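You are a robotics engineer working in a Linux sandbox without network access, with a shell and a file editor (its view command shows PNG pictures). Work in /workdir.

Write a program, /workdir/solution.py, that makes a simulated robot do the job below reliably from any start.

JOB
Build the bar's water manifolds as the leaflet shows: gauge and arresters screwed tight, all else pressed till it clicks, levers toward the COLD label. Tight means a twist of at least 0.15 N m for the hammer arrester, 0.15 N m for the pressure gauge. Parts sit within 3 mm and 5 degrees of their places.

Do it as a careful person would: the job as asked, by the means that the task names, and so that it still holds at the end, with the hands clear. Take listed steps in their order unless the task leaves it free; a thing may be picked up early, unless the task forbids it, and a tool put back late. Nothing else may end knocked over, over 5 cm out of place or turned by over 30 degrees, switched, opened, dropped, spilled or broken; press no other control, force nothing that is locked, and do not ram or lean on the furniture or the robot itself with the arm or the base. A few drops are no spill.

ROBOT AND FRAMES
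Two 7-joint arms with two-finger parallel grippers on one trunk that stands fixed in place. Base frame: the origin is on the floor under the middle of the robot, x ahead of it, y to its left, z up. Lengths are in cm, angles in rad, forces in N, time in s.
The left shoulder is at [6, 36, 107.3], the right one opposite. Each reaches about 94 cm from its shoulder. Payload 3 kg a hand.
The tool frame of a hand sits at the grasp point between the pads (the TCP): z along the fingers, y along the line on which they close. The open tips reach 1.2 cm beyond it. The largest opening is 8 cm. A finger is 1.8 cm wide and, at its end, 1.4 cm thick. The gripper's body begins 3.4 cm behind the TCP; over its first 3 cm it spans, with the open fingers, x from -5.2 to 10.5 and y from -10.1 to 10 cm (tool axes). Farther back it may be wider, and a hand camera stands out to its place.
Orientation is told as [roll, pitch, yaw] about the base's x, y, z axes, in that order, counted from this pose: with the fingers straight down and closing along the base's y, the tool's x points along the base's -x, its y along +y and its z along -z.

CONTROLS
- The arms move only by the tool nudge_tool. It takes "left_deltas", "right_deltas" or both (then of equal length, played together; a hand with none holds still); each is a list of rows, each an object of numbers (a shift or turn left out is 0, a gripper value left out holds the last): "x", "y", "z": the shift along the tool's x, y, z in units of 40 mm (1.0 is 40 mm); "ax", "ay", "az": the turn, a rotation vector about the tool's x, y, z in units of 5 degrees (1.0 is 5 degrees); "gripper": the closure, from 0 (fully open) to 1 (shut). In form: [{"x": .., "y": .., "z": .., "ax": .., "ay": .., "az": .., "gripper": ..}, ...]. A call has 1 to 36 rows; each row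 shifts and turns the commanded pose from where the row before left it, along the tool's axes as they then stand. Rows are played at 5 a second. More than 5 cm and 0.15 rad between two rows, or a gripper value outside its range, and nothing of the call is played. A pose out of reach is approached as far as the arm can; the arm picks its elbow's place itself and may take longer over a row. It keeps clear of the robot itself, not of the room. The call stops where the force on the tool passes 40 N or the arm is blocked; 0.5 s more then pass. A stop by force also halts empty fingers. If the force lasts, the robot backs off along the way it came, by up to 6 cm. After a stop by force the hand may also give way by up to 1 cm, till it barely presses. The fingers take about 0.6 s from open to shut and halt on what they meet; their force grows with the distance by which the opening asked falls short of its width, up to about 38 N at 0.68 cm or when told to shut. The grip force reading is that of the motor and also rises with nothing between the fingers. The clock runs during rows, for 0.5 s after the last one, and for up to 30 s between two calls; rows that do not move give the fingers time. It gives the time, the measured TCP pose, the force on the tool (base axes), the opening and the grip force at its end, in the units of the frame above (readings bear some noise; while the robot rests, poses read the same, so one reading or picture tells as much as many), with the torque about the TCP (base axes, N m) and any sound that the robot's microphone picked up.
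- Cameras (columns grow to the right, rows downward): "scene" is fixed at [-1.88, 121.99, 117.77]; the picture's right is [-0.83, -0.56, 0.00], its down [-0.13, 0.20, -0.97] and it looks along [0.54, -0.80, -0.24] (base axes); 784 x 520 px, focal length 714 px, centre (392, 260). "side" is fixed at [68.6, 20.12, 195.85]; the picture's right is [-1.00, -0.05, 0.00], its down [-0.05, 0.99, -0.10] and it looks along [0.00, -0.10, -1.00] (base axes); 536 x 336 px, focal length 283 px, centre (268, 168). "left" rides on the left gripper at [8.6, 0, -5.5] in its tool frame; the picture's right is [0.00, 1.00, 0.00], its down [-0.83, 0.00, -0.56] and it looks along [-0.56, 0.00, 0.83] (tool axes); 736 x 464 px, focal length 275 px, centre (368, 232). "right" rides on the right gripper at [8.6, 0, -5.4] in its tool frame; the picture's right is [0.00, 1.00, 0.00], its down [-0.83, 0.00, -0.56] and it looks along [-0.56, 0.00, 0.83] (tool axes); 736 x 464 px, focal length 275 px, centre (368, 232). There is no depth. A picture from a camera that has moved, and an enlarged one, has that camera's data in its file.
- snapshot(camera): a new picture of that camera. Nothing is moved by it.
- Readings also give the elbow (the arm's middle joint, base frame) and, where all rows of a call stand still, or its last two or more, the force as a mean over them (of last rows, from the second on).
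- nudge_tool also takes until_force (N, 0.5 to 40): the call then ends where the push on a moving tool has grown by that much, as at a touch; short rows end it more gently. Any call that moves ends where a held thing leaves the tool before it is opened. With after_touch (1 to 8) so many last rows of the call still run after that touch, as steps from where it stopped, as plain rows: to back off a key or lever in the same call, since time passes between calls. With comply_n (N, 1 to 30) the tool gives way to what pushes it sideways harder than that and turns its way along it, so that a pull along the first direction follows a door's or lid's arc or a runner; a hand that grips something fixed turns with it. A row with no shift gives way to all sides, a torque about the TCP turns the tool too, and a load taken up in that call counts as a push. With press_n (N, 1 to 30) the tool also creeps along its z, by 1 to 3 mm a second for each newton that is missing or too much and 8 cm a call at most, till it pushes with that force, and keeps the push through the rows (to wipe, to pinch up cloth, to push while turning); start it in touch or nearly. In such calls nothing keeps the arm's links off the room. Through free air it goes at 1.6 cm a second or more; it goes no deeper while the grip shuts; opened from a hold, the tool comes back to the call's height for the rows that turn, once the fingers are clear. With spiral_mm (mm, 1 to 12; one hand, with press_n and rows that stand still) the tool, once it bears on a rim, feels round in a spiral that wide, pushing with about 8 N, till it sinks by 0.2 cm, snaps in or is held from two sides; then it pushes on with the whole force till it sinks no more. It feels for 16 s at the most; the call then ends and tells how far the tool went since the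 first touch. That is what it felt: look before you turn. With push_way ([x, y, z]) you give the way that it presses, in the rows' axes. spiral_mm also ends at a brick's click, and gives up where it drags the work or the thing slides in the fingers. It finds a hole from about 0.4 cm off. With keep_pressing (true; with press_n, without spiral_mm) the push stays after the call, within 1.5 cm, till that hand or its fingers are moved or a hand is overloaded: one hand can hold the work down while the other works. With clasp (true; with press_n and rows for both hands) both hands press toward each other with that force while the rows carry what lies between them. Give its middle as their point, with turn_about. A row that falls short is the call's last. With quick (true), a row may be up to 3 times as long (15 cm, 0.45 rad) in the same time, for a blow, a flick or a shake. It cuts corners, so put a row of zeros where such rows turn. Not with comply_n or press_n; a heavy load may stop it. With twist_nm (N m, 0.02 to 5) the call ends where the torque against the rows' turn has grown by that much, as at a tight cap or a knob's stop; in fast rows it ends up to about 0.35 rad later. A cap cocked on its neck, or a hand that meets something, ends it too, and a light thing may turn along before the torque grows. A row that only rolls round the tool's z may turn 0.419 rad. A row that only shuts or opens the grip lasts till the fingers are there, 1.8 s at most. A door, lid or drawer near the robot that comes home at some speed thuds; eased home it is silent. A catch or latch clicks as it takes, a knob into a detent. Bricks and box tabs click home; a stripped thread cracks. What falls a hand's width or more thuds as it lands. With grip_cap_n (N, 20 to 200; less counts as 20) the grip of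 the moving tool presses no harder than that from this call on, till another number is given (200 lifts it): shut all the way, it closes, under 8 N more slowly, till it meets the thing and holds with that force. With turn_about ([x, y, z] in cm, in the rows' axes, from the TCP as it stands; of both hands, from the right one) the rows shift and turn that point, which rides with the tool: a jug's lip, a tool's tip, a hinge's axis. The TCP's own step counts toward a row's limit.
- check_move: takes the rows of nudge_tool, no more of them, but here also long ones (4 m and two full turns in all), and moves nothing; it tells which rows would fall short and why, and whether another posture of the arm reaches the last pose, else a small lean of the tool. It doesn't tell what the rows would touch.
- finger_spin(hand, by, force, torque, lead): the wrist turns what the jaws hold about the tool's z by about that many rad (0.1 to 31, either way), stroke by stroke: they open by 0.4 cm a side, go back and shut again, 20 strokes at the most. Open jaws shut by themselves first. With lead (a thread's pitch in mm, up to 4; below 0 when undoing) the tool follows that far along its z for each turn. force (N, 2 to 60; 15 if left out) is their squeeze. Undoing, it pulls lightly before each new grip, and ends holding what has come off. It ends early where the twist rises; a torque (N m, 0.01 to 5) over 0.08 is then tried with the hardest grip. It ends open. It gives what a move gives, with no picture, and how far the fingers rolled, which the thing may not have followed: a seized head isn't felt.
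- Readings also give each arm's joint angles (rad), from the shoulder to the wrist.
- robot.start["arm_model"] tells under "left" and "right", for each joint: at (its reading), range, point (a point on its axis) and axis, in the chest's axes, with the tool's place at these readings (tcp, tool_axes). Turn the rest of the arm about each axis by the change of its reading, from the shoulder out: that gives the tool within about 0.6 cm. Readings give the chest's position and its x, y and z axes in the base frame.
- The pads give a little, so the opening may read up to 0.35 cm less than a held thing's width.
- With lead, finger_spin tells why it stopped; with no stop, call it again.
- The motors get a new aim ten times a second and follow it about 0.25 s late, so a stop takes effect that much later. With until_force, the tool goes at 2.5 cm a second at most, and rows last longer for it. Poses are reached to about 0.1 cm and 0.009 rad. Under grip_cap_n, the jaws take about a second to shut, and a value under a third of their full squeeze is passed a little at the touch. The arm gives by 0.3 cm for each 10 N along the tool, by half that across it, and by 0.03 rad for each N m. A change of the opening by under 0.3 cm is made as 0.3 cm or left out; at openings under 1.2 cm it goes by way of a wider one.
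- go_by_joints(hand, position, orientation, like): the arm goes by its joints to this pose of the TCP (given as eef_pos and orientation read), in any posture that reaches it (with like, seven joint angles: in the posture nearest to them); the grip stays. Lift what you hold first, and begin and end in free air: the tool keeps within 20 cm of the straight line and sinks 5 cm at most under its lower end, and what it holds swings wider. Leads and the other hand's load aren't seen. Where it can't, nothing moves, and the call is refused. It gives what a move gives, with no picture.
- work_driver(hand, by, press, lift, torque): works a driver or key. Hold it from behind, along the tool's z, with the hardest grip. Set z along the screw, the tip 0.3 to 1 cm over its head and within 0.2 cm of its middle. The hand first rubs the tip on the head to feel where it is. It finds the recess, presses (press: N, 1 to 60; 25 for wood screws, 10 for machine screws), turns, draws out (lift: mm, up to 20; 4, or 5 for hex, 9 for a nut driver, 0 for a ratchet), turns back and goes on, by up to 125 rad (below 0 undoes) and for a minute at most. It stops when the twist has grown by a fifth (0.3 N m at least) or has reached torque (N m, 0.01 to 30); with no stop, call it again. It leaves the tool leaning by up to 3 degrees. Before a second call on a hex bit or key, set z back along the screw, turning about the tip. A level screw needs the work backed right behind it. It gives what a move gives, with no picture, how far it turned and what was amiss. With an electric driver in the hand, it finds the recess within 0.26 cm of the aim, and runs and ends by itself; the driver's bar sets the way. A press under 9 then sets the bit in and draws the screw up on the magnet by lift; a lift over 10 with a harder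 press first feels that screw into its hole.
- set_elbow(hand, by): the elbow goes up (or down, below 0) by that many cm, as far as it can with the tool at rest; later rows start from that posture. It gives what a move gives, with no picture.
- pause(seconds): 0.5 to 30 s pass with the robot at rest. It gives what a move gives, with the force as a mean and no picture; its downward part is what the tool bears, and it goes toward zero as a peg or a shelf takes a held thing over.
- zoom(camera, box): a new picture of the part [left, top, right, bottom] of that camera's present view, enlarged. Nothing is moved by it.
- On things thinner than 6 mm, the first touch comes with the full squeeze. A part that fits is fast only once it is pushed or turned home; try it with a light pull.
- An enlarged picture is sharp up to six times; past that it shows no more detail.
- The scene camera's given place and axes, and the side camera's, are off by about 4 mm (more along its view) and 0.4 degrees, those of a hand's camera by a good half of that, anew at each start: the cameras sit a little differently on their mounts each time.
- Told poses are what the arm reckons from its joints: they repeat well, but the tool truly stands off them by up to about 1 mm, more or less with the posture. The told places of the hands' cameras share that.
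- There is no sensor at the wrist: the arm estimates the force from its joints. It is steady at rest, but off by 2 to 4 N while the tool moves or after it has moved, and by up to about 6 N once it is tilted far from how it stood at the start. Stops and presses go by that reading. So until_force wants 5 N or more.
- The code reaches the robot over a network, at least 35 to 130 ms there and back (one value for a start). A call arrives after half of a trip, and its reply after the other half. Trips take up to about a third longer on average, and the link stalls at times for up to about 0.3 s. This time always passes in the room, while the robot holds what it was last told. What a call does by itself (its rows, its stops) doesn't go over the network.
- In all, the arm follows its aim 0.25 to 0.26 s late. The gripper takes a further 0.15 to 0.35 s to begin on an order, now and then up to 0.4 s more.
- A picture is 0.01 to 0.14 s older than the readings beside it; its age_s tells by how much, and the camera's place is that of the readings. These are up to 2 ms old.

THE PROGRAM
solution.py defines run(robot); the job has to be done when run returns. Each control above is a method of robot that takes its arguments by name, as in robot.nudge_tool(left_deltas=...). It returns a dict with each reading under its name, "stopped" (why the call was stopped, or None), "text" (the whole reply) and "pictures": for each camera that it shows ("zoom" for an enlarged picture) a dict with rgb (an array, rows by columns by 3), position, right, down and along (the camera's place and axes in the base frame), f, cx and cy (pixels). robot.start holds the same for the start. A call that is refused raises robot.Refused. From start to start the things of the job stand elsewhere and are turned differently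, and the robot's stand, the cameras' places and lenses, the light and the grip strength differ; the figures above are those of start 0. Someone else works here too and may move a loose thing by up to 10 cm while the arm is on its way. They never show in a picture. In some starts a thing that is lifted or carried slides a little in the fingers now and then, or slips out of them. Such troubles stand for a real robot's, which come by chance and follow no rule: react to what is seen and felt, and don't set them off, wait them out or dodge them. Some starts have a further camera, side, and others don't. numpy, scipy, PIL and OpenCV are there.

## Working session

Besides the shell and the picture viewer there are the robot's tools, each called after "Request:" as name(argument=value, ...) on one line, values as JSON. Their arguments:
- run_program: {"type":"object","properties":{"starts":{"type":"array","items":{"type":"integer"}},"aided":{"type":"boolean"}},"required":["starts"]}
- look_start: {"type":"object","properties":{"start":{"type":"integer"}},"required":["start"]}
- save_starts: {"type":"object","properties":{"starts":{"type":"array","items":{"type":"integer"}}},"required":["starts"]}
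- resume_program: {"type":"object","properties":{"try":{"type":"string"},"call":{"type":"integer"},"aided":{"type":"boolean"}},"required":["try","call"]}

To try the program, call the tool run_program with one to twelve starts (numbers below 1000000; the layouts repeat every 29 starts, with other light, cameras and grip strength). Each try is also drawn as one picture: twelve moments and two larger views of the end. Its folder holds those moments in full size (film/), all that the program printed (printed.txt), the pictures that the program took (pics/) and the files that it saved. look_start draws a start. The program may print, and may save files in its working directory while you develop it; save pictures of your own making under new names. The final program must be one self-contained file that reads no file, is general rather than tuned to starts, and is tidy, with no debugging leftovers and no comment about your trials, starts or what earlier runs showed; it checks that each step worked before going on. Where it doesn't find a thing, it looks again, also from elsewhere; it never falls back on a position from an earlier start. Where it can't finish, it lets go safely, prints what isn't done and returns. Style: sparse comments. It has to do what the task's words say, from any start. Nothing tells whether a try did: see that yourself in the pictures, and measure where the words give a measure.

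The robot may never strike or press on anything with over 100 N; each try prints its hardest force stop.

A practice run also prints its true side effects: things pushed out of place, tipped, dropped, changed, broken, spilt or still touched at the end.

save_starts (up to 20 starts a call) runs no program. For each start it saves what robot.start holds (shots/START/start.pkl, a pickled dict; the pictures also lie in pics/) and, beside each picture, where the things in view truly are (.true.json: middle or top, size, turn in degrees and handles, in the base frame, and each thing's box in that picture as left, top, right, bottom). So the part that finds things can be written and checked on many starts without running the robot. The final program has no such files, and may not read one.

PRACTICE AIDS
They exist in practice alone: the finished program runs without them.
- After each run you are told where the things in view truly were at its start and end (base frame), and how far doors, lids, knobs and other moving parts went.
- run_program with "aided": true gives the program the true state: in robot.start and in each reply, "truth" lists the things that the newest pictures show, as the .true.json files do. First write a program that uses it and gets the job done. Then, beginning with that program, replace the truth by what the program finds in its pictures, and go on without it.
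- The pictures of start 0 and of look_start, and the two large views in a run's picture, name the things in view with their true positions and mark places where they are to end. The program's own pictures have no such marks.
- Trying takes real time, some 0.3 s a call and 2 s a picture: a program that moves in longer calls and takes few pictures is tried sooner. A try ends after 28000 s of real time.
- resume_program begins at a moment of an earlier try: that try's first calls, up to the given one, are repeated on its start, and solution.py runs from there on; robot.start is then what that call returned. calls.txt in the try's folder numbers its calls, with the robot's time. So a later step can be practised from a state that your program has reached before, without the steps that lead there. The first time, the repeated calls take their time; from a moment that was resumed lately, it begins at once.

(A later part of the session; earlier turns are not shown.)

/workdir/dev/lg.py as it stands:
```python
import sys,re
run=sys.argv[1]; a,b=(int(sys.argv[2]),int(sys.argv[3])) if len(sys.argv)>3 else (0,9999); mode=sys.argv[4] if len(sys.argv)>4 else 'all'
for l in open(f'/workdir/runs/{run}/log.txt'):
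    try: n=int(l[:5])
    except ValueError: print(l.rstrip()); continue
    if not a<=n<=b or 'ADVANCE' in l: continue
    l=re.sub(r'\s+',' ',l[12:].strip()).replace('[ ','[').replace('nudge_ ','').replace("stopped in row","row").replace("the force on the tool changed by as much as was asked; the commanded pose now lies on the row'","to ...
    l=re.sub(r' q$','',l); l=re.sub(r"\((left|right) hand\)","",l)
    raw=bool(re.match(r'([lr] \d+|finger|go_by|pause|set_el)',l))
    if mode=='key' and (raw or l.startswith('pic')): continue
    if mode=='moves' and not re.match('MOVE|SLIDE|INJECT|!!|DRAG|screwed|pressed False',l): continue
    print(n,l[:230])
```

```bash
cd /workdir && ls && wc -l src/*.py && python dev/lg.py 036_start68 105 191 all | cut -c1-200
```

```text
dev
pics
runs
shots
solution.py
src
start0
   140 src/a_geo.py
    46 src/b_arm.py
   158 src/c_fit.py
    92 src/d_parts.py
   292 src/e_find.py
   103 src/f_robot.py
   519 src/g_plan.py
   267 src/h_rig.py
   391 src/i_job.py
  2008 total
105 l 31 [68.65, 5.64, 86.17] F [-0.4, 0.2, 2.5] w 8.01 q [0.31 0.71 0.17 1.6 -0.15 0.85 0.45]
106 pic 26 left
106 locate board [1.17] [72.77 5.59 76.13] moved [-0.04 -0.07 0. ] 0.0 TRUE [-0.06 -0.01 0.05] tilt 0/0
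107 l 4 [68.65, 5.46, 85.13] F [1.1, -0.3, 1.5] w 3.04
108 l 9 {uf: 9} [68.63, 5.39, 81.21] F [-0.2, -1.4, 1.9] w 3.04 q [0.32 0.8 0.16 1.58 -0.16 0.78 0.45]
109 l 1 [68.59, 5.48, 81.21] F [-0.7, 0.4, 1.9] w 1.57
110 l 15 [56.7, 1.65, 81.01] F [3.5, 1.5, 1.2] w 1.57 q [0.4 0.59 0.2 1.97 -0.2 0.6 0.64]
111 l 1 [56.65, 1.47, 81.23] F [-0.4, -0.3, 1.1] w 3.08
112 l 3 [56.58, 1.44, 85.66] F [0.0, -0.7, 0.0] w 3.08
113 pic 27 left
113 locate board [1.15] [61.26 2.04 76.13] moved [0.45 0.43 0. ] 4.1 TRUE [0.01 -0.04 0.05] tilt 0/0
113 MOVE right arrester [47.61 -22.39 75.28] -> [74. -8. 74.] lean 36>54 skew 0 cost 4.8
114 l 18 [62.32, 63.97, 106.88] F [0.1, -0.8, 0.6] w 7.98 q [-0.32 0.25 -0.15 1.75 0.04 1.15 -0.49]
115 r 17 [49.96, -21.52, 80.55] F [-0.6, 0.1, 0.0] w 8.01 q [0.43 0.55 -0.11 2.02 0.05 1.21 -0.04]
116 pic 28 right
116 locate arrester [1.36] [47.56 -22.39 75.28] moved [-0.05 -0. 0. ] 0.1 TRUE [-0.04 0.1 0.02] tilt 90/90
117 r 4 [49.9, -21.57, 79.65] F [0.1, 0.9, 0.7] w 3.99
118 r 9 {uf: 9} [49.92, -21.5, 77.07] F [0.8, 0.9, 0.7] w 3.99 q [0.42 0.62 -0.1 2. 0.06 1.14 -0.06] STOP row 8 : touchs line, as far along as t
118 !! the fingers did not get down beside the arrester
119 r 1 [49.95, -21.51, 77.06] F [0.5, 1.3, 1.8] w 5.49
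120 r 3 [49.94, -21.53, 81.57] F [0.7, 1.0, -0.7] w 5.49
120 MOVE right arrester [53.82 -39.56 75.28] -> [64. -24. 74.] lean 42>48 skew 0 cost 4.7
121 r 11 [55.83, -38.2, 80.71] F [1.0, 0.9, 0.9] w 8.01 q [0.26 0.65 -0.2 1.86 -0.23 1.3 -0.39]
122 pic 29 right
122 locate arrester [1.36] [53.84 -39.59 75.28] moved [0.02 -0.02 0. ] 0.2 TRUE [-6.33 17.3 0.02] tilt 90/90
123 r 4 [55.94, -38.14, 79.62] F [1.7, 1.3, 1.1] w 3.99
124 r 9 {uf: 9} [55.92, -38.12, 75.61] F [1.3, 1.3, 1.0] w 3.99 q [0.25 0.76 -0.19 1.84 -0.22 1.22 -0.36]
125 r 1 [55.95, -38.1, 75.66] F [2.1, 1.1, 0.8] w 2.48
126 r 1 [55.9, -38.15, 76.36] F [1.3, 0.3, -1.0] w 2.48
127 r 1 [55.9, -38.12, 77.11] F [1.5, 0.5, -0.7] w 2.48
128 r 18 [63.76, -24.4, 82.15] F [-0.2, 1.2, 0.3] w 2.48 q [-0.75 0.77 0.93 2.17 1.25 0.17 -2.38]
129 pic 30 right
129 in hand 0.68x140 0.71x146 0.81x146 0.69x147 [0.06 -0.02 0. ] [-0.07 0.02 0.2 ] TRUE [-16.52 1.86 -4.22] tilt 90/0
130 r 4 {uf: 10} [63.72, -24.21, 81.28] F [-0.4, 0.7, 1.5] w 2.48
131 r 7 {uf: 5} [63.79, -24.22, 80.75] F [0.2, 1.3, 1.4] w 2.48 q STOP row 7 : touchs line, as far along as t
131 lower: height 0.10
132 r 1 [63.8, -24.23, 80.75] F [0.4, 0.9, 1.4] w 3.99
133 r 3 [63.79, -24.3, 85.26] F [0.5, 1.0, 0.1] w 3.99
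133 MOVE right arrester [64.06 -23.88 78.12] -> [57.34 13.82 80.4 ] lean 0>0 skew 0 cost 0.0
134 r 25 [64.0, -23.84, 85.58] F [1.3, -0.6, 0.7] w 8.01 q [-0.19 0.48 0.4 2.05 -0.3 0.67 -3. ]
135 pic 31 right
135 locate cold stub [0.65, 0.42, 0.41, 0.39, 0.45] [73.67 -25.13 79.2 ] moved [0.03 0.09 0. ] 0.0 TRUE [-0.07 0.03 -0. ] tilt 0/0
135 locate arrester [0.87] [64.08 -23.95 78.12] moved [0.03 -0.06 0. ] 0.0 TRUE [-16.58 1.65 -2.8 ] tilt 90/0
136 r 4 [63.94, -23.89, 84.58] F [1.0, 0.4, 1.2] w 3.99
137 r 9 {uf: 9} [64.02, -23.97, 80.63] F [0.3, 0.1, 0.7] w 3.99 q [-0.16 0.59 0.35 2.04 -0.36 0.57 -2.96]
138 r 1 [64.02, -23.95, 80.64] F [0.2, 0.6, 0.2] w 2.52
139 r 1 [63.99, -23.99, 81.33] F [1.2, -0.3, -2.8] w 2.52
140 r 1 [63.99, -23.99, 82.14] F [1.0, -0.2, -0.9] w 2.52
141 r 26 [57.44, 13.9, 89.69] F [-0.1, -0.4, -0.6] w 2.52 q [0.44 0.76 0.43 1.47 -0.35 0.99 -2.42]
142 pic 32 right
142 in hand 0.65x109 0.79x117 0.58x120 0.58x116 [-0.09 -0.04 -0. ] [-0.03 -0. 0.35] TRUE [-10.02 -36.17 -11.92] tilt 90/0
142 locate board [1.15] [61.31 1.88 76.13] moved [0.05 -0.15 0. ] 0.0 TRUE [-0.04 0.11 0.05] tilt 0/0
143 r 4 {uf: 10} [57.31, 13.68, 88.8] F [0.7, 1.2, -0.7] w 2.52
144 r 13 {uf: 6} [57.32, 13.73, 87.77] F [1.3, 0.7, 1.4] w 2.52 q [0.44 0.78 0.43 1.49 -0.36 0.95 -2.42] STOP row 7 : touchs line, as far along as t
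144 lower: height 0.77
144 entered: height 0.77 off [-0.17 0.07]
145 finger r 0 {'by': 31, 'force': 25, 'torque': 0.3, 'lead': 1.75} [57.27, 13.69, 87.03] F [0.5, 0.6, 0.5] w 3.92 q {'fingers rolled': 20.42, 'strokes': 7}
146 finger r 0 {'by': 31, 'force': 25, 'torque': 0.3, 'lead': 1.75} [57.28, 13.66, 86.88] F [1.5, 0.6, -0.6] w 3.95 q {'fingers rolled': 4.538, 'strokes': 4} STOP the twist at the wrist rose to the to
146 screwed True height -0.12
147 r 1 [57.28, 13.66, 86.88] F [1.5, 0.7, -0.7] w 5.46
148 r 3 [57.27, 13.63, 91.34] F [1.0, 0.4, -1.1] w 5.46
148 MOVE left arrester [47.56 -22.39 75.28] -> [66. 44. 74.] lean 24>66 skew 0 cost 5.1
149 r 21 [61.9, -63.98, 106.93] F [1.0, 0.9, 0.6] w 7.94 q [-0.25 0.24 -0.24 1.76 0.06 1.15 -0.51]
150 l 28 [49.71, -21.53, 80.52] F [0.3, -2.0, 0.8] w 7.98 q [0.48 1.09 0.55 1.21 -0.12 1.11 -1.95]
151 pic 33 left
151 locate arrester [0.92] [47.51 -22.29 75.28] moved [-0.04 0.08 0. ] 0.4 TRUE [0.01 -0.01 0.02] tilt 90/90
152 l 4 [49.75, -21.5, 79.59] F [1.4, -0.1, 1.1] w 3.99
153 l 9 {uf: 9} [49.95, -21.55, 76.96] F [2.0, 0.0, 3.2] w 3.99 q [0.49 1.15 0.53 1.19 -0.13 1.06 -1.96] STOP row 8 : touchs line, as far along as th
153 !! the fingers did not get down beside the arrester
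154 l 1 [49.83, -21.52, 77.0] F [2.7, -1.3, 2.2] w 5.49
155 l 3 [49.76, -21.48, 81.4] F [1.4, 0.2, 0.4] w 5.49
155 MOVE left arrester [47.51 -22.29 75.28] -> [72. 40. 74.] lean 36>54 skew 0 cost 5.3
156 l 31 [49.81, -21.47, 80.73] F [0.9, -0.7, 0.4] w 7.98 q [0.7 1.11 0.14 1.03 0.45 1.33 0.94]
157 pic 34 left
157 locate arrester [1.29] [47.65 -22.25 75.28] moved [0.12 0.08 0. ] 0.6 TRUE [-0.13 -0.04 0.02] tilt 90/90
158 l 4 [49.94, -21.53, 79.62] F [2.2, -0.2, 1.4] w 3.99
159 l 9 {uf: 9} [50.09, -21.59, 77.08] F [1.4, -0.7, 1.1] w 3.99 q [0.71 1.2 0.14 0.95 0.43 1.32 0.92] STOP row 8 : touchs line, as far along as th
159 !! the fingers did not get down beside the arrester
160 l 1 [50.05, -21.47, 77.1] F [1.9, -0.7, 0.1] w 5.49
161 l 3 [50.06, -21.52, 81.58] F [1.7, -1.1, -0.5] w 5.49
161 MOVE left arrester [47.65 -22.25 75.28] -> [74.93 30.02 75.28] lean 0>0 skew 0 cost 5.0
162 l 7 [49.93, -21.5, 80.49] F [1.0, -1.6, 1.1] w 7.98
163 pic 35 left
163 locate arrester [1.32] [47.66 -22.26 75.28] moved [0.02 -0.03 0. ] 0.2 TRUE [-0.14 -0.03 0.02] tilt 90/90
164 l 4 [50.04, -21.41, 79.33] F [-0.2, 0.4, 1.5] w 3.99
165 l 9 {uf: 9} [50.06, -21.41, 75.36] F [-0.1, -0.4, 1.8] w 3.99 q [1. 0.99 -0.11 1.38 0.13 0.77 1.18]
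166 l 1 [50.03, -21.42, 75.36] F [0.4, -0.6, 1.1] w 2.48
167 l 1 [50.03, -21.36, 76.11] F [0.3, 0.0, 0.4] w 2.48
168 l 1 [50.07, -21.43, 76.91] F [-0.7, -1.0, -0.3] w 2.48
169 l 33 [76.66, 36.43, 76.85] F [-0.2, -0.9, 1.6] w 2.48 q [0.26 0.94 -0.33 1.49 0.38 0.77 1.09]
170 pic 36 left
170 in hand 0.67x145 0.72x158 0.98x157 0.66x162 [0.06 0.01 -0.05] [-0.03 0.11 -0.1 ] TRUE [-0.03 -0.11 0.03] tilt 90/90
171 l 4 {uf: 10} [76.64, 36.46, 75.93] F [-0.2, 0.2, 2.4] w 2.48
172 l 6 {uf: 5} [76.68, 36.45, 75.35] F [0.0, -1.1, 1.7] w 2.48 q STOP row 6 : touchs line, as far along as th
172 lower: height 0.00
173 l 1 [76.68, 36.45, 75.34] F [0.1, -1.1, 1.5] w 3.99
174 l 3 [76.54, 36.46, 79.76] F [0.1, -0.2, 0.8] w 3.99
174 MOVE left arrester [76.01 34. 75.28] -> [76. 34. 74.] lean 36>54 skew 0 cost 3.1
175 l 7 [76.66, 36.45, 80.82] F [2.1, 0.2, -0.6] w 7.98
176 pic 37 left
176 locate arrester [1.31] [76.25 33.95 75.28] moved [0.22 -0.04 0. ] 0.2 TRUE [-0.04 -0.13 0.02] tilt 90/90
177 l 4 [76.8, 36.26, 79.61] F [1.1, -0.1, 0.3] w 3.99
178 l 9 {uf: 9} [76.9, 36.3, 75.71] F [1.5, 0.1, 1.5] w 3.99 q [-0.11 1.13 -0.05 1.12 0.66 1.25 0.84]
179 l 1 [76.9, 36.31, 75.71] F [1.9, -0.1, 1.6] w 2.48
180 l 1 [76.85, 36.31, 76.33] F [0.8, -0.2, -0.9] w 2.48
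181 l 1 [76.89, 36.29, 77.14] F [1.4, 0.2, -1.0] w 2.48
182 l 25 [76.01, 34.39, 82.16] F [1.9, 0.6, -1.2] w 2.48 q [-0.55 1.03 0.52 1.4 0.54 1.09 -2.11]
183 pic 38 left
183 in hand 0.55x133 0.63x138 0.67x140 0.69x139 [0.06 0. -0. ] [0.31 0.02 0.75] TRUE [-0.06 -0.11 0.01] tilt 0/0
183 locate gauge [0.28] LOST [96.71 13.05 76.3 ] moved [0. 0. 0.] 0.0 TRUE none
184 l 4 {uf: 10} [75.92, 34.34, 81.19] F [1.5, 0.7, 0.5] w 2.48
185 l 6 {uf: 5} [76.0, 34.37, 80.69] F [1.2, 1.5, 0.6] w 2.48 q STOP row 6 : touchs line, as far along as th
185 lower: height 0.04
186 l 1 [76.0, 34.37, 80.69] F [1.2, 1.6, 0.6] w 3.99
187 l 3 [75.96, 34.32, 85.19] F [1.5, 0.7, -0.4] w 3.99
187 Traceback (most recent call last):
  File "solution.py", line 2020, in run
    stage()
    ~~~~~^^
  File "solution.py", line 2005, in build
    self.advance(step)
    ~~~~~~~~~~~~^^^^^^
  File "solution.py", line 2074, in f
    r = old(self, *a, **k)
  File "solution.py", line 1981, in advance
    self.seek()
    ~~~~~~~~~^^
  File "solution.py", line 1626, in seek
    self.locate(thing, views, radius)
    ~~~~~~~~~~~^^^^^^^^^^^^^^^^^^^^^^
  File "solution.py", line 2074, in f
    r = old(self, *a, **k)
  File "solution.py", line 1546, in locate
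    found = [(*settle(thing, views, others), thing in self.strays)]
               ~~~~~~^^^^^^^^^^^^^^^^^^^^^^
  File "solution.py", line 2097, in settle
    r = _settle(*a, **k); _S.setdefault('scores', []).append(round(float(r[1]), 2)); return r
  File "solution.py", line 615, in settle
    T, quality, _ = fit_thing(thing, views, others, sigma, 0.8, move)
                    ~~~~~~~~~^^^^^^^^^^^^^^^^^^^^^^^^^^^^^^^^^^^^^^^^
  File "solution.py", line 608, in fit_thing
    T, share, count = fit(thing.solids, thing.T @ turn(Z * spin), views, sigma, reach, scene_of(others), move)
                      ~~~^^^^^^^^^^^^^^^^^^^^^^^^^^^^^^^^^^^^^^^^^^^^^^^^^^^^^^^^^^^^^^^^^^^^^^^^^^^^^^^^^^^^^
  File "solution.py", line 2100, in fit
    r = _fit(*a, **k); _S.setdefault('fits', []).append('%.2fx%d' % r[1:]); return r
  File "solution.py", line 338, in fit
    w = weights(found)
  File "solution.py", line 330, in weights
    return np.concatenate([f[3] * min(1, 60 / (len(f[3]) + 1)) / f[4] ** 2 for f in found])
           ~~~~~~~~~~~~~~^^^^^^^^^^^^^^^^^^^^^^^^^^^^^^^^^^^^^^^^^^^^^^^^^^^^^^^^^^^^^^^^^^
ValueError: need at least one array to concatenate

187 !! need at least one array to concatenate
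188 l 1 [75.97, 34.33, 85.2] F [1.5, 0.7, -0.3] w 5.49
189 l 3 [75.98, 34.32, 89.6] F [2.4, 0.4, -0.2] w 5.49
190 l 16 [61.95, 63.99, 107.03] F [-0.1, -1.4, 1.0] w 7.98 q [-0.48 0.23 0.02 1.76 -0. 1.14 -0.46]
191 r 2 [61.91, -63.96, 106.93] F [0.8, -0.1, 1.0] w 7.94
191 !! Not done: 1 x arrester not fitted; 1 x gauge not fitted; 3 x cold valve not fitted; 3 x cold stub not fitted; 3 x hot valve not fitted; 3 x hot stub not fitted
```

```bash
cd /workdir && cat src/h_rig.py
```

```text
SURVEY = (62, 40, 0, 15), (55, 14, 0, 20), (80, 16, -180, 30), (82, 46, -180, 30)
BENCH_BOX = (38, -72), (108, 82)
STOCK = ("gauge", 1), ("arrester", 2), ("cold valve", 3), ("hot valve", 3)
# These look the same the other way round, but fit only one way.
FLIPS = {"cold valve": turn(Y * np.pi), "hot valve": turn(Y * np.pi), "cold manifold": turn(Z * np.pi)}
SURE = 0.7


def rests_of(thing, heights=(0,)):
    rests = RESTS[thing.family][:2 if thing.family == "valve" else 3]
    return [pose(Z * (BENCH + height)) @ rest for height in heights for rest in rests]


def aligned(thing, T):
    """Of the poses in which the thing looks the same, the one nearest to T."""
    if thing.family in ROUND:
        R = thing.T[:3, :3].T @ T[:3, :3]
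        return thing.T @ turn(Z * np.arctan2(R[1, 0] - R[0, 1], R[0, 0] + R[1, 1]))
    return min(thing.T, thing.T @ FLIPS.get(thing.kind, np.eye(4)), key=lambda other: gap(other, T)[1])


class Rig:
    """The two hands and what they have seen of the bench."""

    def __init__(self, robot):
        self.hands = [Hand(robot, name) for name in ("left", "right")]
        self.things, self.lost, self.strays = [], set(), set()
        self.leaflet = self.board = self.rack = self.evidence = self.area = None

    def others(self, thing):
        return [t for t in self.things if t is not thing]

    def outline(self, hand, width):
        load = [apply(hand.held, hand.load.probes)] if hand.load else []
        return np.vstack([BODY, finger_points([width])[0], *load])

    def check_load(self, hand):
        part = hand.load
        if part and hand.width < hand.girth - 0.7:
            self.unload(hand)
            part.T = shifted(part.T, Z * (BENCH - apply(part.T, part.cloud)[:, 2].min()))
            self.lost.add(part)
            raise Trouble(f"the {part.kind} slipped out of the {hand.name} hand")

    def unload(self, hand):
        hand.load.T = hand.pose @ hand.held
        self.things.append(hand.load)
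        hand.load = None

    def travel(self, hand, goal):
        for other in self.hands:
            if other is not hand and not near(other.pose, other.parking, 5, 180):
                self.move(other, other.parking)
        self.move(hand, goal)

    def unwind(self, hand):
        """Swings the arm up about its shoulder, and there brings it into its plain posture."""
        if hand.pose[2, 3] < 106:
            hand.rise(4)
            reach = hand.aim[:3, 3] - hand.shoulder
            swing = turn(unit(np.cross(reach, Z)) * np.arctan2(3 - reach[2], np.hypot(*reach[:2])))
            hand.follow([pose(hand.shoulder) @ swing @ pose(-hand.shoulder) @ hand.aim], 2.5)
            self.check_load(hand)
        for x, y in ((60, 40), (62, 64), (66, 18)) if hand.pose[2, 3] > 101 else ():
            place = [x, y * hand.side, 110]
            like = postures(tool(place)[None], hand.shoulder, hand.side)[1][0]
            with suppress(Trouble):
                hand.call("go_by_joints", position=place, orientation=[0.0] * 3, like=like.tolist())
                break
        self.check_load(hand)

    def move(self, hand, goal):
        """Takes the hand to the goal, open unless it bears a load."""
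        def wound_up():
            shoulder_wound = np.abs(hand.joints[[0, 2]]).sum() > 3.3 and goal is not hand.parking
            return (shoulder_wound or abs(hand.joints[4]) - hand.joints[5] > 2.3) and not hand.load

        ground, points = Ground(self.things), self.outline(hand, hand.width if hand.load else 8)
        for attempt in range(3):
            if attempt == 2 or wound_up():
                self.unwind(hand)
            if near(hand.aim, goal, 2.5, 12):
                hand.follow([goal, goal], width=None if hand.load else 8)
            elif hand.load:
                corners = detour(hand, hand.load, hand.aim[:2, 3], goal[:2, 3], self.things, self.area)
                hand.follow(path(hand, goal, ground, points, corners if attempt == 0 else ()), 3.2)
            else:
                hand.follow(path(hand, goal, ground, points), width=8)
            self.check_load(hand)
            if near(hand.pose, goal, 0.7, 3) and (attempt or not wound_up()):
                return
            if "force" in hand.stopped:
                raise Trouble(f"the {hand.name} hand met something on its way")
        raise Trouble(f"the {hand.name} hand did not get there")

    def park(self):
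        for hand in self.hands:
            self.move(hand, hand.parking)

    def viewpoints(self, hand, point, distance, count):
        """Up to count tool poses, well apart, from which the hand's camera looks at the point."""
        ground, tools, extra = Ground(self.things), [], []
        for yaw, pitch, farther in product(SPINS[::2], (0, 15, 30), (0, 6, 12)):
            T = tool((0, 0, 0), yaw, pitch * DEG)
            tools.append(shifted(T, point - apply(T @ hand.camera, Z * (distance + farther))))
            extra.append(farther / 8)
        tools, chosen = np.array(tools), []
        cost = rate(hand, tools, 8, ground, ground) + extra
        cost[ground.room(apply_each(tools, self.outline(hand, 8)), 3.5) < 3] = np.inf
        while len(chosen) < count and cost.min() < 3:
            chosen.append(tools[cost.argmin()])
            cost[tools[:, :2, 0] @ unit(chosen[-1][:2, 0]) > 0.25] = np.inf
        return sorted(chosen, key=lambda T: wrap(hand.side * spread(T)[6] + 1))

    def overlook(self, hand, goals):
        views = []
        for goal in goals:
            try:
                self.travel(hand, goal)
            except Trouble as trouble:
                print(trouble)
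            views.append(hand.view())
        return views

    def far_views(self, hand, aside=0):
        return self.overlook(hand, [tool((x - aside / 2, (y + aside) * hand.side, 104 + abs(aside) / 3),
                                         yaw * hand.side * DEG, pitch * DEG) for x, y, yaw, pitch in SURVEY])

    def find(self, kind, count, views, least):
        """Adds that many things of the kind from the views (a list for each hand), looking again if need be."""
        thing = Thing(kind)
        for aside in 8, -8, None:
            found = search(thing, self.evidence, self.things, rests_of(thing), count)
            if len(found) == count and found[-1][1] > least:
                self.things += [t for t, _ in found]
                return
            if aside:
                for hand, own in zip(self.hands, views):
                    own.extend(self.far_views(hand, aside))
                self.evidence = Evidence(views[0] + views[1], *BENCH_BOX, 0.4)
        raise Trouble(f"did not find the {kind}")

    def survey(self):
        far = [self.far_views(hand) for hand in self.hands]
        self.evidence = Evidence(far[0] + far[1], *BENCH_BOX, 0.4)
        for kind in "leaflet", "board", "cold manifold", "hot manifold", "full rack":
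            self.find(kind, 1, far, 0.45)
        self.leaflet, self.board, cold = self.things[:3]
        cold.T = min(cold.T, cold.T @ FLIPS[cold.kind], key=lambda T: T[1, 0])
        close = {h: self.overlook(h, self.viewpoints(h, self.board.middle(), 24, 3)) for h in self.hands[::-1]}
        mounts = calibrate([own + close[hand] for hand, own in zip(self.hands, far)], self.things[1:])
        for hand, mount in zip(self.hands, mounts):
            hand.mount = mount
        self.rack = Thing("rack", self.things.pop().T)
        self.things += [self.rack] + [Thing("cold stub" if paint == BLUE else "hot stub", self.rack.T @ at)
                                      for paint, at in HOLES]
        self.evidence = Evidence(far[0] + far[1], *BENCH_BOX, 0.4)
        for kind, count in STOCK:
            self.find(kind, count, far, SURE)
        self.area = inner_area(np.vstack([self.evidence.bare_bench(), *(t.middle()[:2] for t in self.things)]))

    def rediscover(self, thing, views, others, radius):
        """Seeks the thing near its last place: (the thing as found, its score, whether it lies off the bench)."""
        span, middle = radius + np.ptp(thing.cloud, axis=0).max() / 2, thing.middle()[:2]
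        lo, hi = np.maximum(middle - span, BENCH_BOX[0]), np.minimum(middle + span, BENCH_BOX[1])
        found = [(*f, False) for f in search(thing, Evidence(views, lo, hi, 0.4), others, rests_of(thing))]
        if len(views) < 2 or thing is self.board:
            return [f for f in found if abs(abs(f[0].T[2, 2]) - abs(thing.T[2, 2])) < 0.5 and f[1] > 0.85]
        bench = ndimage.binary_dilation(self.area, iterations=10).reshape(-1)
        surprises = [Surprise(view, others, lambda points: bench[Ground.index(points)]) for view in views]
        found += [(*f, True) for f in hunt(thing, surprises, others, lo, hi)]

        def merit(t, score, stray):
            support = [s.support(t.kind, t.T[None])[0] for s in surprises]
            return score + 0.5 * np.sum(np.sort(support)[-2:]) - 0.12 * stray

        return sorted((f for f in found if f[1] > SURE), key=lambda f: -merit(*f))

    def locate(self, thing, views, radius):
        """Brings the thing's pose up to date from the views, or counts it as lost."""
        others = [t for t in self.others(thing) if t not in self.lost]
        found = [(*settle(thing, views, others), thing in self.strays)]
        if found[0][1] < SURE or thing in self.lost:
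            found = self.rediscover(thing, views, others, radius) + found
        best, score, stray = found[0]
        angle = lever_turn(best, views, others) if thing.family == "valve" and abs(best.T[2, 2]) > 0.9 else 0
        if angle:
            best, score = settle(best.at(best.T @ turn(Z * angle)), views, others)
        if score < SURE - 0.15 * (thing not in self.lost):
            self.lost.add(thing)
        else:
            self.lost.discard(thing)
            (self.strays.add if stray else self.strays.discard)(thing)
            thing.T = aligned(best, thing.T)

    def measure(self, hand, view):
        """Finds how the load sits between the fingers."""
        def in_hand(T, x):
            return hand.pose @ nudged(np.eye(4), x) @ inv(hand.pose) @ T

        def attempt(tilt, sag, reach, sigma):
            guess = shifted(hand.pose @ turn(Y * tilt) @ hand.held, -Z * sag)
            return fit_thing(part.at(guess), [view], self.things, sigma, reach, in_hand)

        part = hand.load
        plumb = part.family != "manifold" and min(-hand.pose[2, 2], abs(hand.held[2, 2])) > 0.99
        shift, give = (0.12, 0.001) if part.kind == "arrester" else (0.05, 0.005)
        T, share, count = attempt(0, 0, 0.5, (shift, 0.03, 0.012, 0.01, give, 0.02))
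        slips = [(0, 0, 0.035, 0.65), (-0.3, 0, 0.035, 0.65), (0.3, 0, 0.035, 0.65)]
        if plumb:
            slips = [(0, 0, 0.001, 0.65)] + [(tilt, 0, 0.035, 0.36) for tilt in (0, -0.3, 0.3)]
        pinched = hand.width < hand.girth - 0.1
        slips[1:1] = [(0, sag, slips[0][2], 0.5 + 0.4 * pinched) for sag in (1.2, 2.4, -1.2)]
        for tilt, sag, give, enough in slips + [(tilt, 0, 0.035, slips[-1][3] - 0.1) for tilt in (-0.6, 0.6)]:
            if share < enough:
                slid = attempt(tilt, sag, 1.2, (0.12, 0.03, 0.3, 0.01, give, 0.02))
                margin = 1.05 if pinched and sag else 1.22
                if slid[1] > max(share, 0.45) and slid[1] * slid[2] > margin * share * count + 3:
                    T, share, count = slid
        if share < 0.3:
            raise Trouble(f"the {part.kind} does not sit in the {hand.name} hand as it should")
        hand.held = inv(hand.pose) @ T
        if part.family == "valve" and abs(hand.held[2, 2]) > 0.95:
            angle = lever_turn(part.at(T), [view], self.things)
            if abs(angle) > 15 * DEG:
                hand.held = hand.held @ turn(Z * angle)
                raise Trouble(f"the {part.kind}'s lever is not where it should be")
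        view.hiders.append((part.solids, T))

    def review(self, views, focus=None):
        """Checks the thing in focus, and whatever else the views show."""
        for thing in sorted(self.things, key=lambda t: t is focus):
            if thing not in (self.leaflet, self.rack) and (thing is focus or thing not in self.lost):
                likely, seen = agreement(thing, views, self.others(thing))
                if thing is focus or (seen > 0.4 * len(views) and likely < 0.3):
                    self.locate(thing, views, 12)

    def observe(self, hand, focus=None):
        view = hand.view()
        if hand.load:
            self.measure(hand, view)
        self.review([view], focus)
        if focus in self.lost:
            raise Trouble(f"the {focus.kind} is not where it was")

    def close_views(self, thing):
        views, point = [], np.r_[thing.middle()[:2], BENCH + 1]
        for hand in sorted(self.hands, key=lambda h: distances(h, point)):
            if len(views) < 2:
                views += self.overlook(hand, self.viewpoints(hand, point, 26, 3))
        return views

    def seek(self):
        """Looks for what is lost: around its last place, around the board, then all over the bench."""
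        for _ in range(8):
            for thing in sorted(self.lost, key=self.things.index)[:1]:
                views, before = [], thing.middle()
                for radius, look in ((18, lambda: self.close_views(thing)), (40, lambda: self.close_views(self.board)),
                                     (150, lambda: sum(map(self.far_views, self.hands), []))):
                    if thing in self.lost:
                        views += look()
                        self.locate(thing, views, radius)
                        self.review(views)
                if thing in self.lost:
                    raise Stuck(f"the {thing.kind} is nowhere to be seen")
                if thing in self.strays and np.linalg.norm(thing.middle() - before) > 12:
                    self.lost.add(thing)
```

```bash
cd /workdir && cat src/i_job.py
```

```text
STEPS = ("cold manifold", "hot manifold"), ("arrester", "gauge"), ("cold valve", "hot valve"), ("cold stub", "hot stub")
# How far above its seat each part meets the rim of what takes it, and below what height it has passed the rim.
ENTRY = {"manifold": (0.7, 0.4), "arrester": (1.3, 0.95), "gauge": (1.3, 0.95), "valve": (2.0, 1.5), "stub": (2.1, 1.2)}
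PROBES = [0.09 * i ** 0.5 * np.array([1.3 * np.cos(2.4 * i), np.sin(2.4 * i), 0]) for i in range(1, 16)]
SCREWED, TWIST, PITCH = STEPS[1], 0.3, 1.75


class Job(Rig):
    def __init__(self, robot):
        super().__init__(robot)
        self.open = {kind: list(seats) for kind, seats in SEATS.items()}
        self.shunned, self.reversed, self.flaws = [], set(), []

    def parts(self, kinds=SEATS):
        return [t for t in self.things if t.kind in kinds]

    def holds(self, part, things):
        """The ways to take the part; those that failed before come last."""
        return self.fresh_first(holds(part, self.hands, things, part is not self.board), 3)

    def fresh_first(self, options, penalty):
        def failures(move):
            return sum(hand is move.hand and near(T, move.grasp, 2, 25) for hand, T in self.shunned)

        return sorted((m._replace(cost=m.cost + penalty * failures(m)) for m in options), key=lambda m: m.cost)

    def route(self, part, things, board=None):
        seats = [(board or self.board).T @ seat for seat in self.open[part.kind]]
        return Route(part, seats, self.hands, things, self.area)

    def present_hold(self, hand):
        return [Move(hand, hand.load, hand.pose, hand.held, Grip(inv(hand.held), hand.girth, 0), None, 0)]

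    def headroom(self, hand, T):
        """How far the tool has to be above T for the open hand to be clear of everything."""
        return max(4.5, 1.5 - Ground(self.things).room(apply(T, self.outline(hand, 8)), 1.5))

    def approach(self, move):
        hand, part, before = move.hand, move.part, move.part.T
        height = self.headroom(hand, move.grasp) + 0.5
        self.travel(hand, shifted(move.grasp, Z * height))
        self.observe(hand, part)
        if not near(before, part.T, 1.2, 12):
            raise Trouble(f"the {part.kind} has been moved")
        grasp = part.T @ inv(before) @ move.grasp
        hand.follow([shifted(grasp, Z * (height - 1))] * 4, width=opening(move.grip))
        hand.follow([shifted(grasp, Z * 0.6), grasp], 0.5, until_force=9)
        if hand.pose[2, 3] > grasp[2, 3] + 0.3 or not near(hand.pose, grasp, 0.6, 4):
            raise Trouble(f"the fingers did not get down beside the {part.kind}")

    def take(self, move):
        hand, part = move.hand, move.part
        self.approach(move)
        hand.grip(0)
        if abs(hand.width - move.grip.width) > 0.45:
            self.lost.add(part)
            raise Trouble(f"the fingers did not close on the {part.kind} as they should")
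        self.things.remove(part)
        self.strays.discard(part)
        hand.load, hand.held, hand.girth = part, move.held, hand.width

    def release(self, hand, slack=1.5):
        if hand.width > 0.5:
            hand.grip(min(8, hand.width + slack))
        if hand.load:
            self.unload(hand)
        hand.rise(min(14, self.headroom(hand, hand.pose)))

    def hover(self, hand, goal, height, focus=None):
        """Brings the load above its goal (which rides with the thing in focus) and gives that goal as now seen."""
        for _ in range(4):
            self.travel(hand, shifted(goal @ inv(hand.held), Z * height))
            held, before = hand.held, [t.T for t in self.things]
            base = focus.T if focus else np.eye(4)
            self.observe(hand, focus)
            goal = (focus.T if focus else np.eye(4)) @ inv(base) @ goal
            same = near(held, hand.held, 0.6, 6) and all(near(T, t.T, 1, 5) for T, t in zip(before, self.things))
            if not same and not moves(self.present_hold(hand), goal, 0, Ground(self.things)):
                raise Trouble(f"the {hand.load.kind} can't go there as things now stand")
            above = shifted(goal @ inv(hand.held), Z * height)
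            if near(hand.pose, above, 0.5, 2.5):
                return goal
        raise Trouble(f"the {hand.load.kind} does not come to rest above its place")

    def lower(self, hand, goal, start, force):
        """Lowers the load from start cm above the goal till it bears; gives how far above the goal it stands."""
        T = goal @ inv(hand.held)
        above = shifted(T, Z * max(start, hand.pose[2, 3] - T[2, 3] - 0.5))
        if hand.follow([above] + [shifted(T, Z * start)] * 2, 0.5, until_force=10):
            self.check_load(hand)
            hand.follow([shifted(T, -Z * 0.5)], 0.18, until_force=force)
        self.check_load(hand)
        return self.height(hand, goal)

    def height(self, hand, goal):
        return (hand.pose @ hand.held)[2, 3] - goal[2, 3]

    def set_down(self, hand, goal):
        part = hand.load
        goal = self.hover(hand, goal, 1.5)
        if self.lower(hand, goal, 0.6, 5) > 0.7:
            raise Trouble(f"something is in the way under the {part.kind}")
        self.release(hand)
        part.T = shifted(goal, (part.T[:3, 3] - goal[:3, 3]) * (1, 1, 0))

    def enter(self, hand, goal):
        """Gets the load past the rim of its seat."""
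        rim, inside = ENTRY[hand.load.family]
        for attempt in range(3):
            goal = self.hover(hand, goal, rim + 1.5, self.board)
            askew = -hand.held[2, 2] < np.cos(2.5 * DEG) or np.hypot(*inv(hand.held)[:2, 3]) > 0.55
            if askew and hand.load.kind in SCREWED:
                raise Trouble(f"the {hand.load.kind} sits askew in the fingers")
            touch = self.lower(hand, goal, rim + 0.5, 6)
            if inside < touch < rim + 0.5 and not attempt and hand.load.family != "stub":
                hand.push([hand.aim] * 3, 9, spiral_mm=4)
                self.check_load(hand)
            elif inside < touch < rim + 0.5:
                for probe in PROBES:
                    hand.rise(0.5)
                    if self.lower(hand, shifted(goal, hand.pose[:3, :3] @ probe), touch + 0.4, 6) < inside:
                        break
            if self.height(hand, goal) < inside:
                return goal
            hand.rise(2.5)
        raise Trouble(f"the {hand.load.kind} does not enter its seat")

    def lift(self, hand, height):
        """Lifts the load bit by bit; tells whether it came free. One that holds fast is set back."""
        start = hand.pose
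        for _ in range(10):
            if hand.pose[2, 3] < start[2, 3] + height - 0.3:
                hand.rise(0.75)
                self.check_load(hand)
                if hand.force[2] < -14:
                    hand.follow([start])
                    return False
        return True

    def press_on_top(self, hand, goal):
        """Lets go of the load in its seat and presses it with the shut fingertips; without a click, takes it again."""
        grasp, height = goal @ inv(hand.held), np.clip(self.height(hand, goal), 0, 1)
        top = np.r_[grasp[:2, 3], apply(goal, hand.load.cloud)[:, 2].max()]
        on_top = pose(top - 1.2 * grasp[:3, 2], grasp[:3, :3])
        over_grasp = shifted(grasp, Z * (on_top[2, 3] - grasp[2, 3] + 2))
        hand.grip(hand.girth + 1.5)
        hand.follow([over_grasp], 1.0)
        hand.follow([shifted(on_top, Z * 2)], 1.0)
        hand.grip(0)
        for pace in 0.15, 0.25:
            if "snap" not in hand.heard:
                hand.follow([shifted(on_top, Z * height), shifted(on_top, hand.sway(45) - Z * 2.3)], pace)
                hand.follow([shifted(on_top, Z * 2)], 1.0)
        if "snap" not in hand.heard:
            hand.grip(hand.girth + 1.5)
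            hand.follow([over_grasp, shifted(grasp, Z * height)], 0.5, until_force=9)
            hand.grip(0)
            self.check_load(hand)

    def press(self, hand, goal):
        """Presses the load home, harder and harder, and tells whether it clicked; one that stays loose is taken off."""
        part, last = hand.load, 0
        may_be_reversed = part.kind in FLIPS and part not in self.reversed and self.height(hand, goal) < 0.35
        wiggle = (0, 1.5, 0, -1.5) * 2 * (part.family != "manifold")
        for force, turns in (16, ()), (23, ()), (30, ()), (30, wiggle):
            if "snap" not in hand.heard:
                hand.bear_down(force, hand.sway(force - last), turns)
                self.check_load(hand)
                last = force
        hand.bear_down(6, hand.sway(-last))
        for attempt in range(4):
            if "snap" not in hand.heard and (attempt or not may_be_reversed):
                self.press_on_top(hand, goal)
            if "snap" in hand.heard:
                return True
            if self.lift(hand, 3):
                if part.kind not in FLIPS:
                    raise Trouble(f"the {part.kind} did not click")
                hand.held = hand.held @ FLIPS[part.kind]
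                self.reversed.add(part)
                raise Trouble(f"the {part.kind} has to go the other way round")
        return False

    def screw(self, hand):
        """Screws the load down its thread and tells whether it got tight; one that jams early is taken off."""
        part = hand.load
        centred = shifted(hand.pose, ((hand.pose @ hand.held)[:3, 3] - hand.pose[:3, 3]) * (1, 1, 0))
        if gap(hand.pose, centred)[0] > 0.15:
            hand.held = inv(centred) @ hand.pose @ hand.held
            hand.grip(hand.girth + 0.5)
            hand.follow([centred])
        for _ in range(2):
            rolled = 0
            for _ in range(4):
                rolled += hand.spin(31, torque=TWIST, lead=PITCH)
                if hand.stopped:
                    break
            if "twist" in hand.stopped and rolled > 12:
                return True
            if hand.width > hand.girth - 0.7:
                hand.spin(-min(31, rolled + 3), lead=-PITCH)
                hand.grip(0)
            if self.lift(hand, 3):
                raise Trouble(f"the {part.kind} did not get tight")
        return False

    def fit(self, hand, goal):
        part, hand.heard = hand.load, ""
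        goal = self.enter(hand, goal)
        if not (self.screw(hand) if part.kind in SCREWED else self.press(hand, goal)):
            self.flaws.append(f"one {part.kind} is stuck in its seat, but not home")
        self.release(hand)
        self.things.remove(part)
        seats = self.open[part.kind]
        self.board.add(part, seats.pop(np.argmin([gap(self.board.T @ seat, goal)[0] for seat in seats])))

    def perform(self, move):
        on_board = inv(self.board.T) @ move.goal
        try:
            self.take(move)
            if not self.lift(move.hand, 1.5):
                self.release(move.hand, move.grip.slack)
                raise Trouble(f"the {move.part.kind} is caught on something")
            if any(gap(seat, on_board)[0] < 1 for seat in self.open[move.part.kind]):
                self.fit(move.hand, self.board.T @ on_board)
            else:
                self.set_down(move.hand, move.goal)
        except Trouble:
            self.shunned.append((move.hand, move.grasp))
            raise

    def free_hands(self):
        """Puts down what a hand still holds, and lifts the hands clear."""
        for hand in self.hands:
            if hand.load is self.board or (not hand.load and hand.width < 7.5):
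                self.release(hand)
            for _ in range(3):
                try:
                    if hand.load:
                        part = hand.load.at(hand.pose @ hand.held)
                        for move in self.route(part, self.things).aside(self.present_hold(hand)):
                            self.set_down(hand, move.goal)
                except Trouble as trouble:
                    print(trouble)
            if hand.load:
                self.let_go(hand)

    def let_go(self, hand):
        """Lowers the load as it hangs onto the nearest free bench."""
        part, ground = hand.load, Ground(self.things)
        rest = as_it_hangs(part.at(hand.pose @ hand.held))
        goals, costs = spots(part, [rest], ground, self.area, lambda cells: 0.02 * np.abs(distances(hand, cells) - 55))
        for move in moves(self.present_hold(hand), pose(Z * 1.5) @ goals, costs, ground)[:1]:
            with suppress(Trouble):
                self.travel(hand, move.goal @ inv(hand.held))
        if hand.load:
            hand.follow([shifted(hand.aim, Z * (BENCH - hand.pose[2, 3]))], 0.4, until_force=6)
        self.release(hand)
        self.lost.add(part)

    def built(self, kind, shift):
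        """The board as it will stand, shifted, when the turn of this kind of part has come."""
        board = self.board.at(shifted(self.board.T, shift))
        last = next(i for i, step in enumerate(STEPS) if kind in step)
        for other in sum(STEPS[:last + 1], ()):
            for seat in self.open[other] if other != kind else ():
                board.add(Thing(other), seat)
        return board

    def make_room(self, shift):
        """The next move that takes a part away from where the board will cover it or hem it in."""
        fixed = [self.leaflet, self.rack]
        sweep = [Thing("board", shifted(self.board.T, s * shift)) for s in np.linspace(0, 1, 5)] * bool(shift.any())
        space = clearances(sweep)
        for part in self.parts(sum(STEPS[:3], ())):
            later = [self.built(part.kind, shift)] + sweep
            covered = sweep and space[Ground.index(apply(part.T, part.probes))].min() < 1.2
            if covered or not any(m.cost < 3 for m in holds(part, self.hands, fixed + later)):
                others = self.others(part)
                for move in self.route(part, others + later, later[0]).aside(self.holds(part, others)):
                    return move

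    def slide(self, move):
        """Draws a thing along by a grip, or pushes it with shut fingertips."""
        hand, shift = move.hand, (move.goal - move.part.T)[:3, 3]
        self.shunned.append((hand, move.grasp))
        (self.take if move.grip.width else self.approach)(move)
        hand.follow([shifted(hand.aim, shift)], 0.9, **({} if move.part is self.board else {"until_force": 15}))
        self.release(hand, move.grip.slack)
        if move.part is self.board:
            self.shunned.pop()
            self.board.T = flat(*self.board.T[:2, 3], BENCH, heading(self.board.T[:3, 0]))
            self.observe(hand, self.board)
        else:
            move.part.T = move.goal
            self.lost.add(move.part)

    def drag(self, shift):
        others = self.others(self.board)
        options = [m._replace(cost=m.cost - 0.1 * (m.grasp[:3, 3] - self.board.T[:3, 3]) @ unit(shift))
                   for m in self.holds(self.board, others)]
        for move in moves(sorted(options, key=lambda m: m.cost), shifted(self.board.T, shift), 0, Ground(others))[:1]:
            return self.slide(move)
        raise Trouble("no hand can draw the board nearer")

    def dislodge(self, part):
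        """Slides a part that can't be lifted; tells whether there was a way to."""
        found = self.fresh_first(slides(part, self.hands, self.others(part), self.area), 0.5)
        if found:
            self.slide(found[0])
        return bool(found)

    def retrieve(self, part, step):
        """Deals with a part that has fallen onto other things; tells whether there was a way to."""
        others = self.others(part)
        route, options = self.route(part, others), self.holds(part, others)
        found = (route.best(options) if part.kind in step else []) or route.aside(options)
        if found:
            self.perform(found[0])
        return bool(found) or self.dislodge(part)

    def unblock(self, parts):
        """A move that takes away another part that keeps the hands from one of these."""
        fixed = [t for t in self.things if t not in self.parts()]
        for part in parts:
            for hold in self.holds(part, fixed)[:1]:
                hand = apply(hold.grasp, [(0, 0, 0), (0, 0, -22)])
                space = [Thing("board", flat(x, y, BENCH, a)) for x, y, _ in hand for a in SPINS[:12:3]]
                for other in sorted(self.parts(), key=lambda t: np.linalg.norm(t.middle() - part.middle()))[1:]:
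                    ground, others = Ground([other]), self.others(other)
                    if rate(hold.hand, hold.grasp[None], opening(hold.grip), ground, ground)[0] == np.inf:
                        for move in self.route(other, others + space).aside(self.holds(other, others)):
                            return move

    def choose(self, kinds):
        parts = [p for p in self.parts(kinds) if self.open[p.kind]]
        plans = [(self.route(p, self.others(p)), self.holds(p, self.others(p))) for p in parts]
        found = [m for route, options in plans for m in route.direct(options) if m.cost < 4]
        for route, options in sorted(plans, key=lambda p: p[1][0].cost if p[1] else np.inf):
            if not any(m.cost < 5 for m in found):
                found += route.best(options)
        for route, options in plans:
            found = found or route.roomy(options)[0]
        return min(found, key=lambda m: m.cost) if found else self.unblock(parts)

    def advance(self, step):
        """Does the next thing that the step needs."""
        self.seek()
        if any(self.retrieve(part, step) for part in self.parts() if part in self.strays):
            return
        move, shift = None, np.zeros(3)
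        if step is STEPS[1]:
            shift = berth(self.board, self.rack, self.hands, [self.leaflet, self.rack], self.parts(), self.area)
        if step in STEPS[:2]:
            move = self.make_room(shift)
        if not move and shift.any():
            return self.drag(shift)
        move = move or self.choose(step)
        if move:
            self.perform(move)
        elif not any(self.dislodge(part) for part in self.parts(step)):
            raise Stuck("no way to go on with " + " or ".join(step))

    def build(self):
        self.survey()
        for step in STEPS:
            troubles = 0
            for _ in range(70):
                if not any(self.open[kind] for kind in step):
                    break
                try:
                    self.advance(step)
                except Trouble as trouble:
                    print(trouble)
                    troubles += 7 if isinstance(trouble, Stuck) else 1
                    if troubles > 20:
                        return
                    self.free_hands()
            else:
                return


def run(robot):
    job = Job(robot)
    for stage in job.build, job.free_hands, job.park:
        try:
            stage()
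        except Exception as trouble:
            print(trouble)
    flaws = job.flaws + [f"{len(seats)} x {kind} not fitted" for kind, seats in job.open.items() if seats]
    print("Not done: " + "; ".join(flaws) if flaws else "Both manifolds are built.")
```

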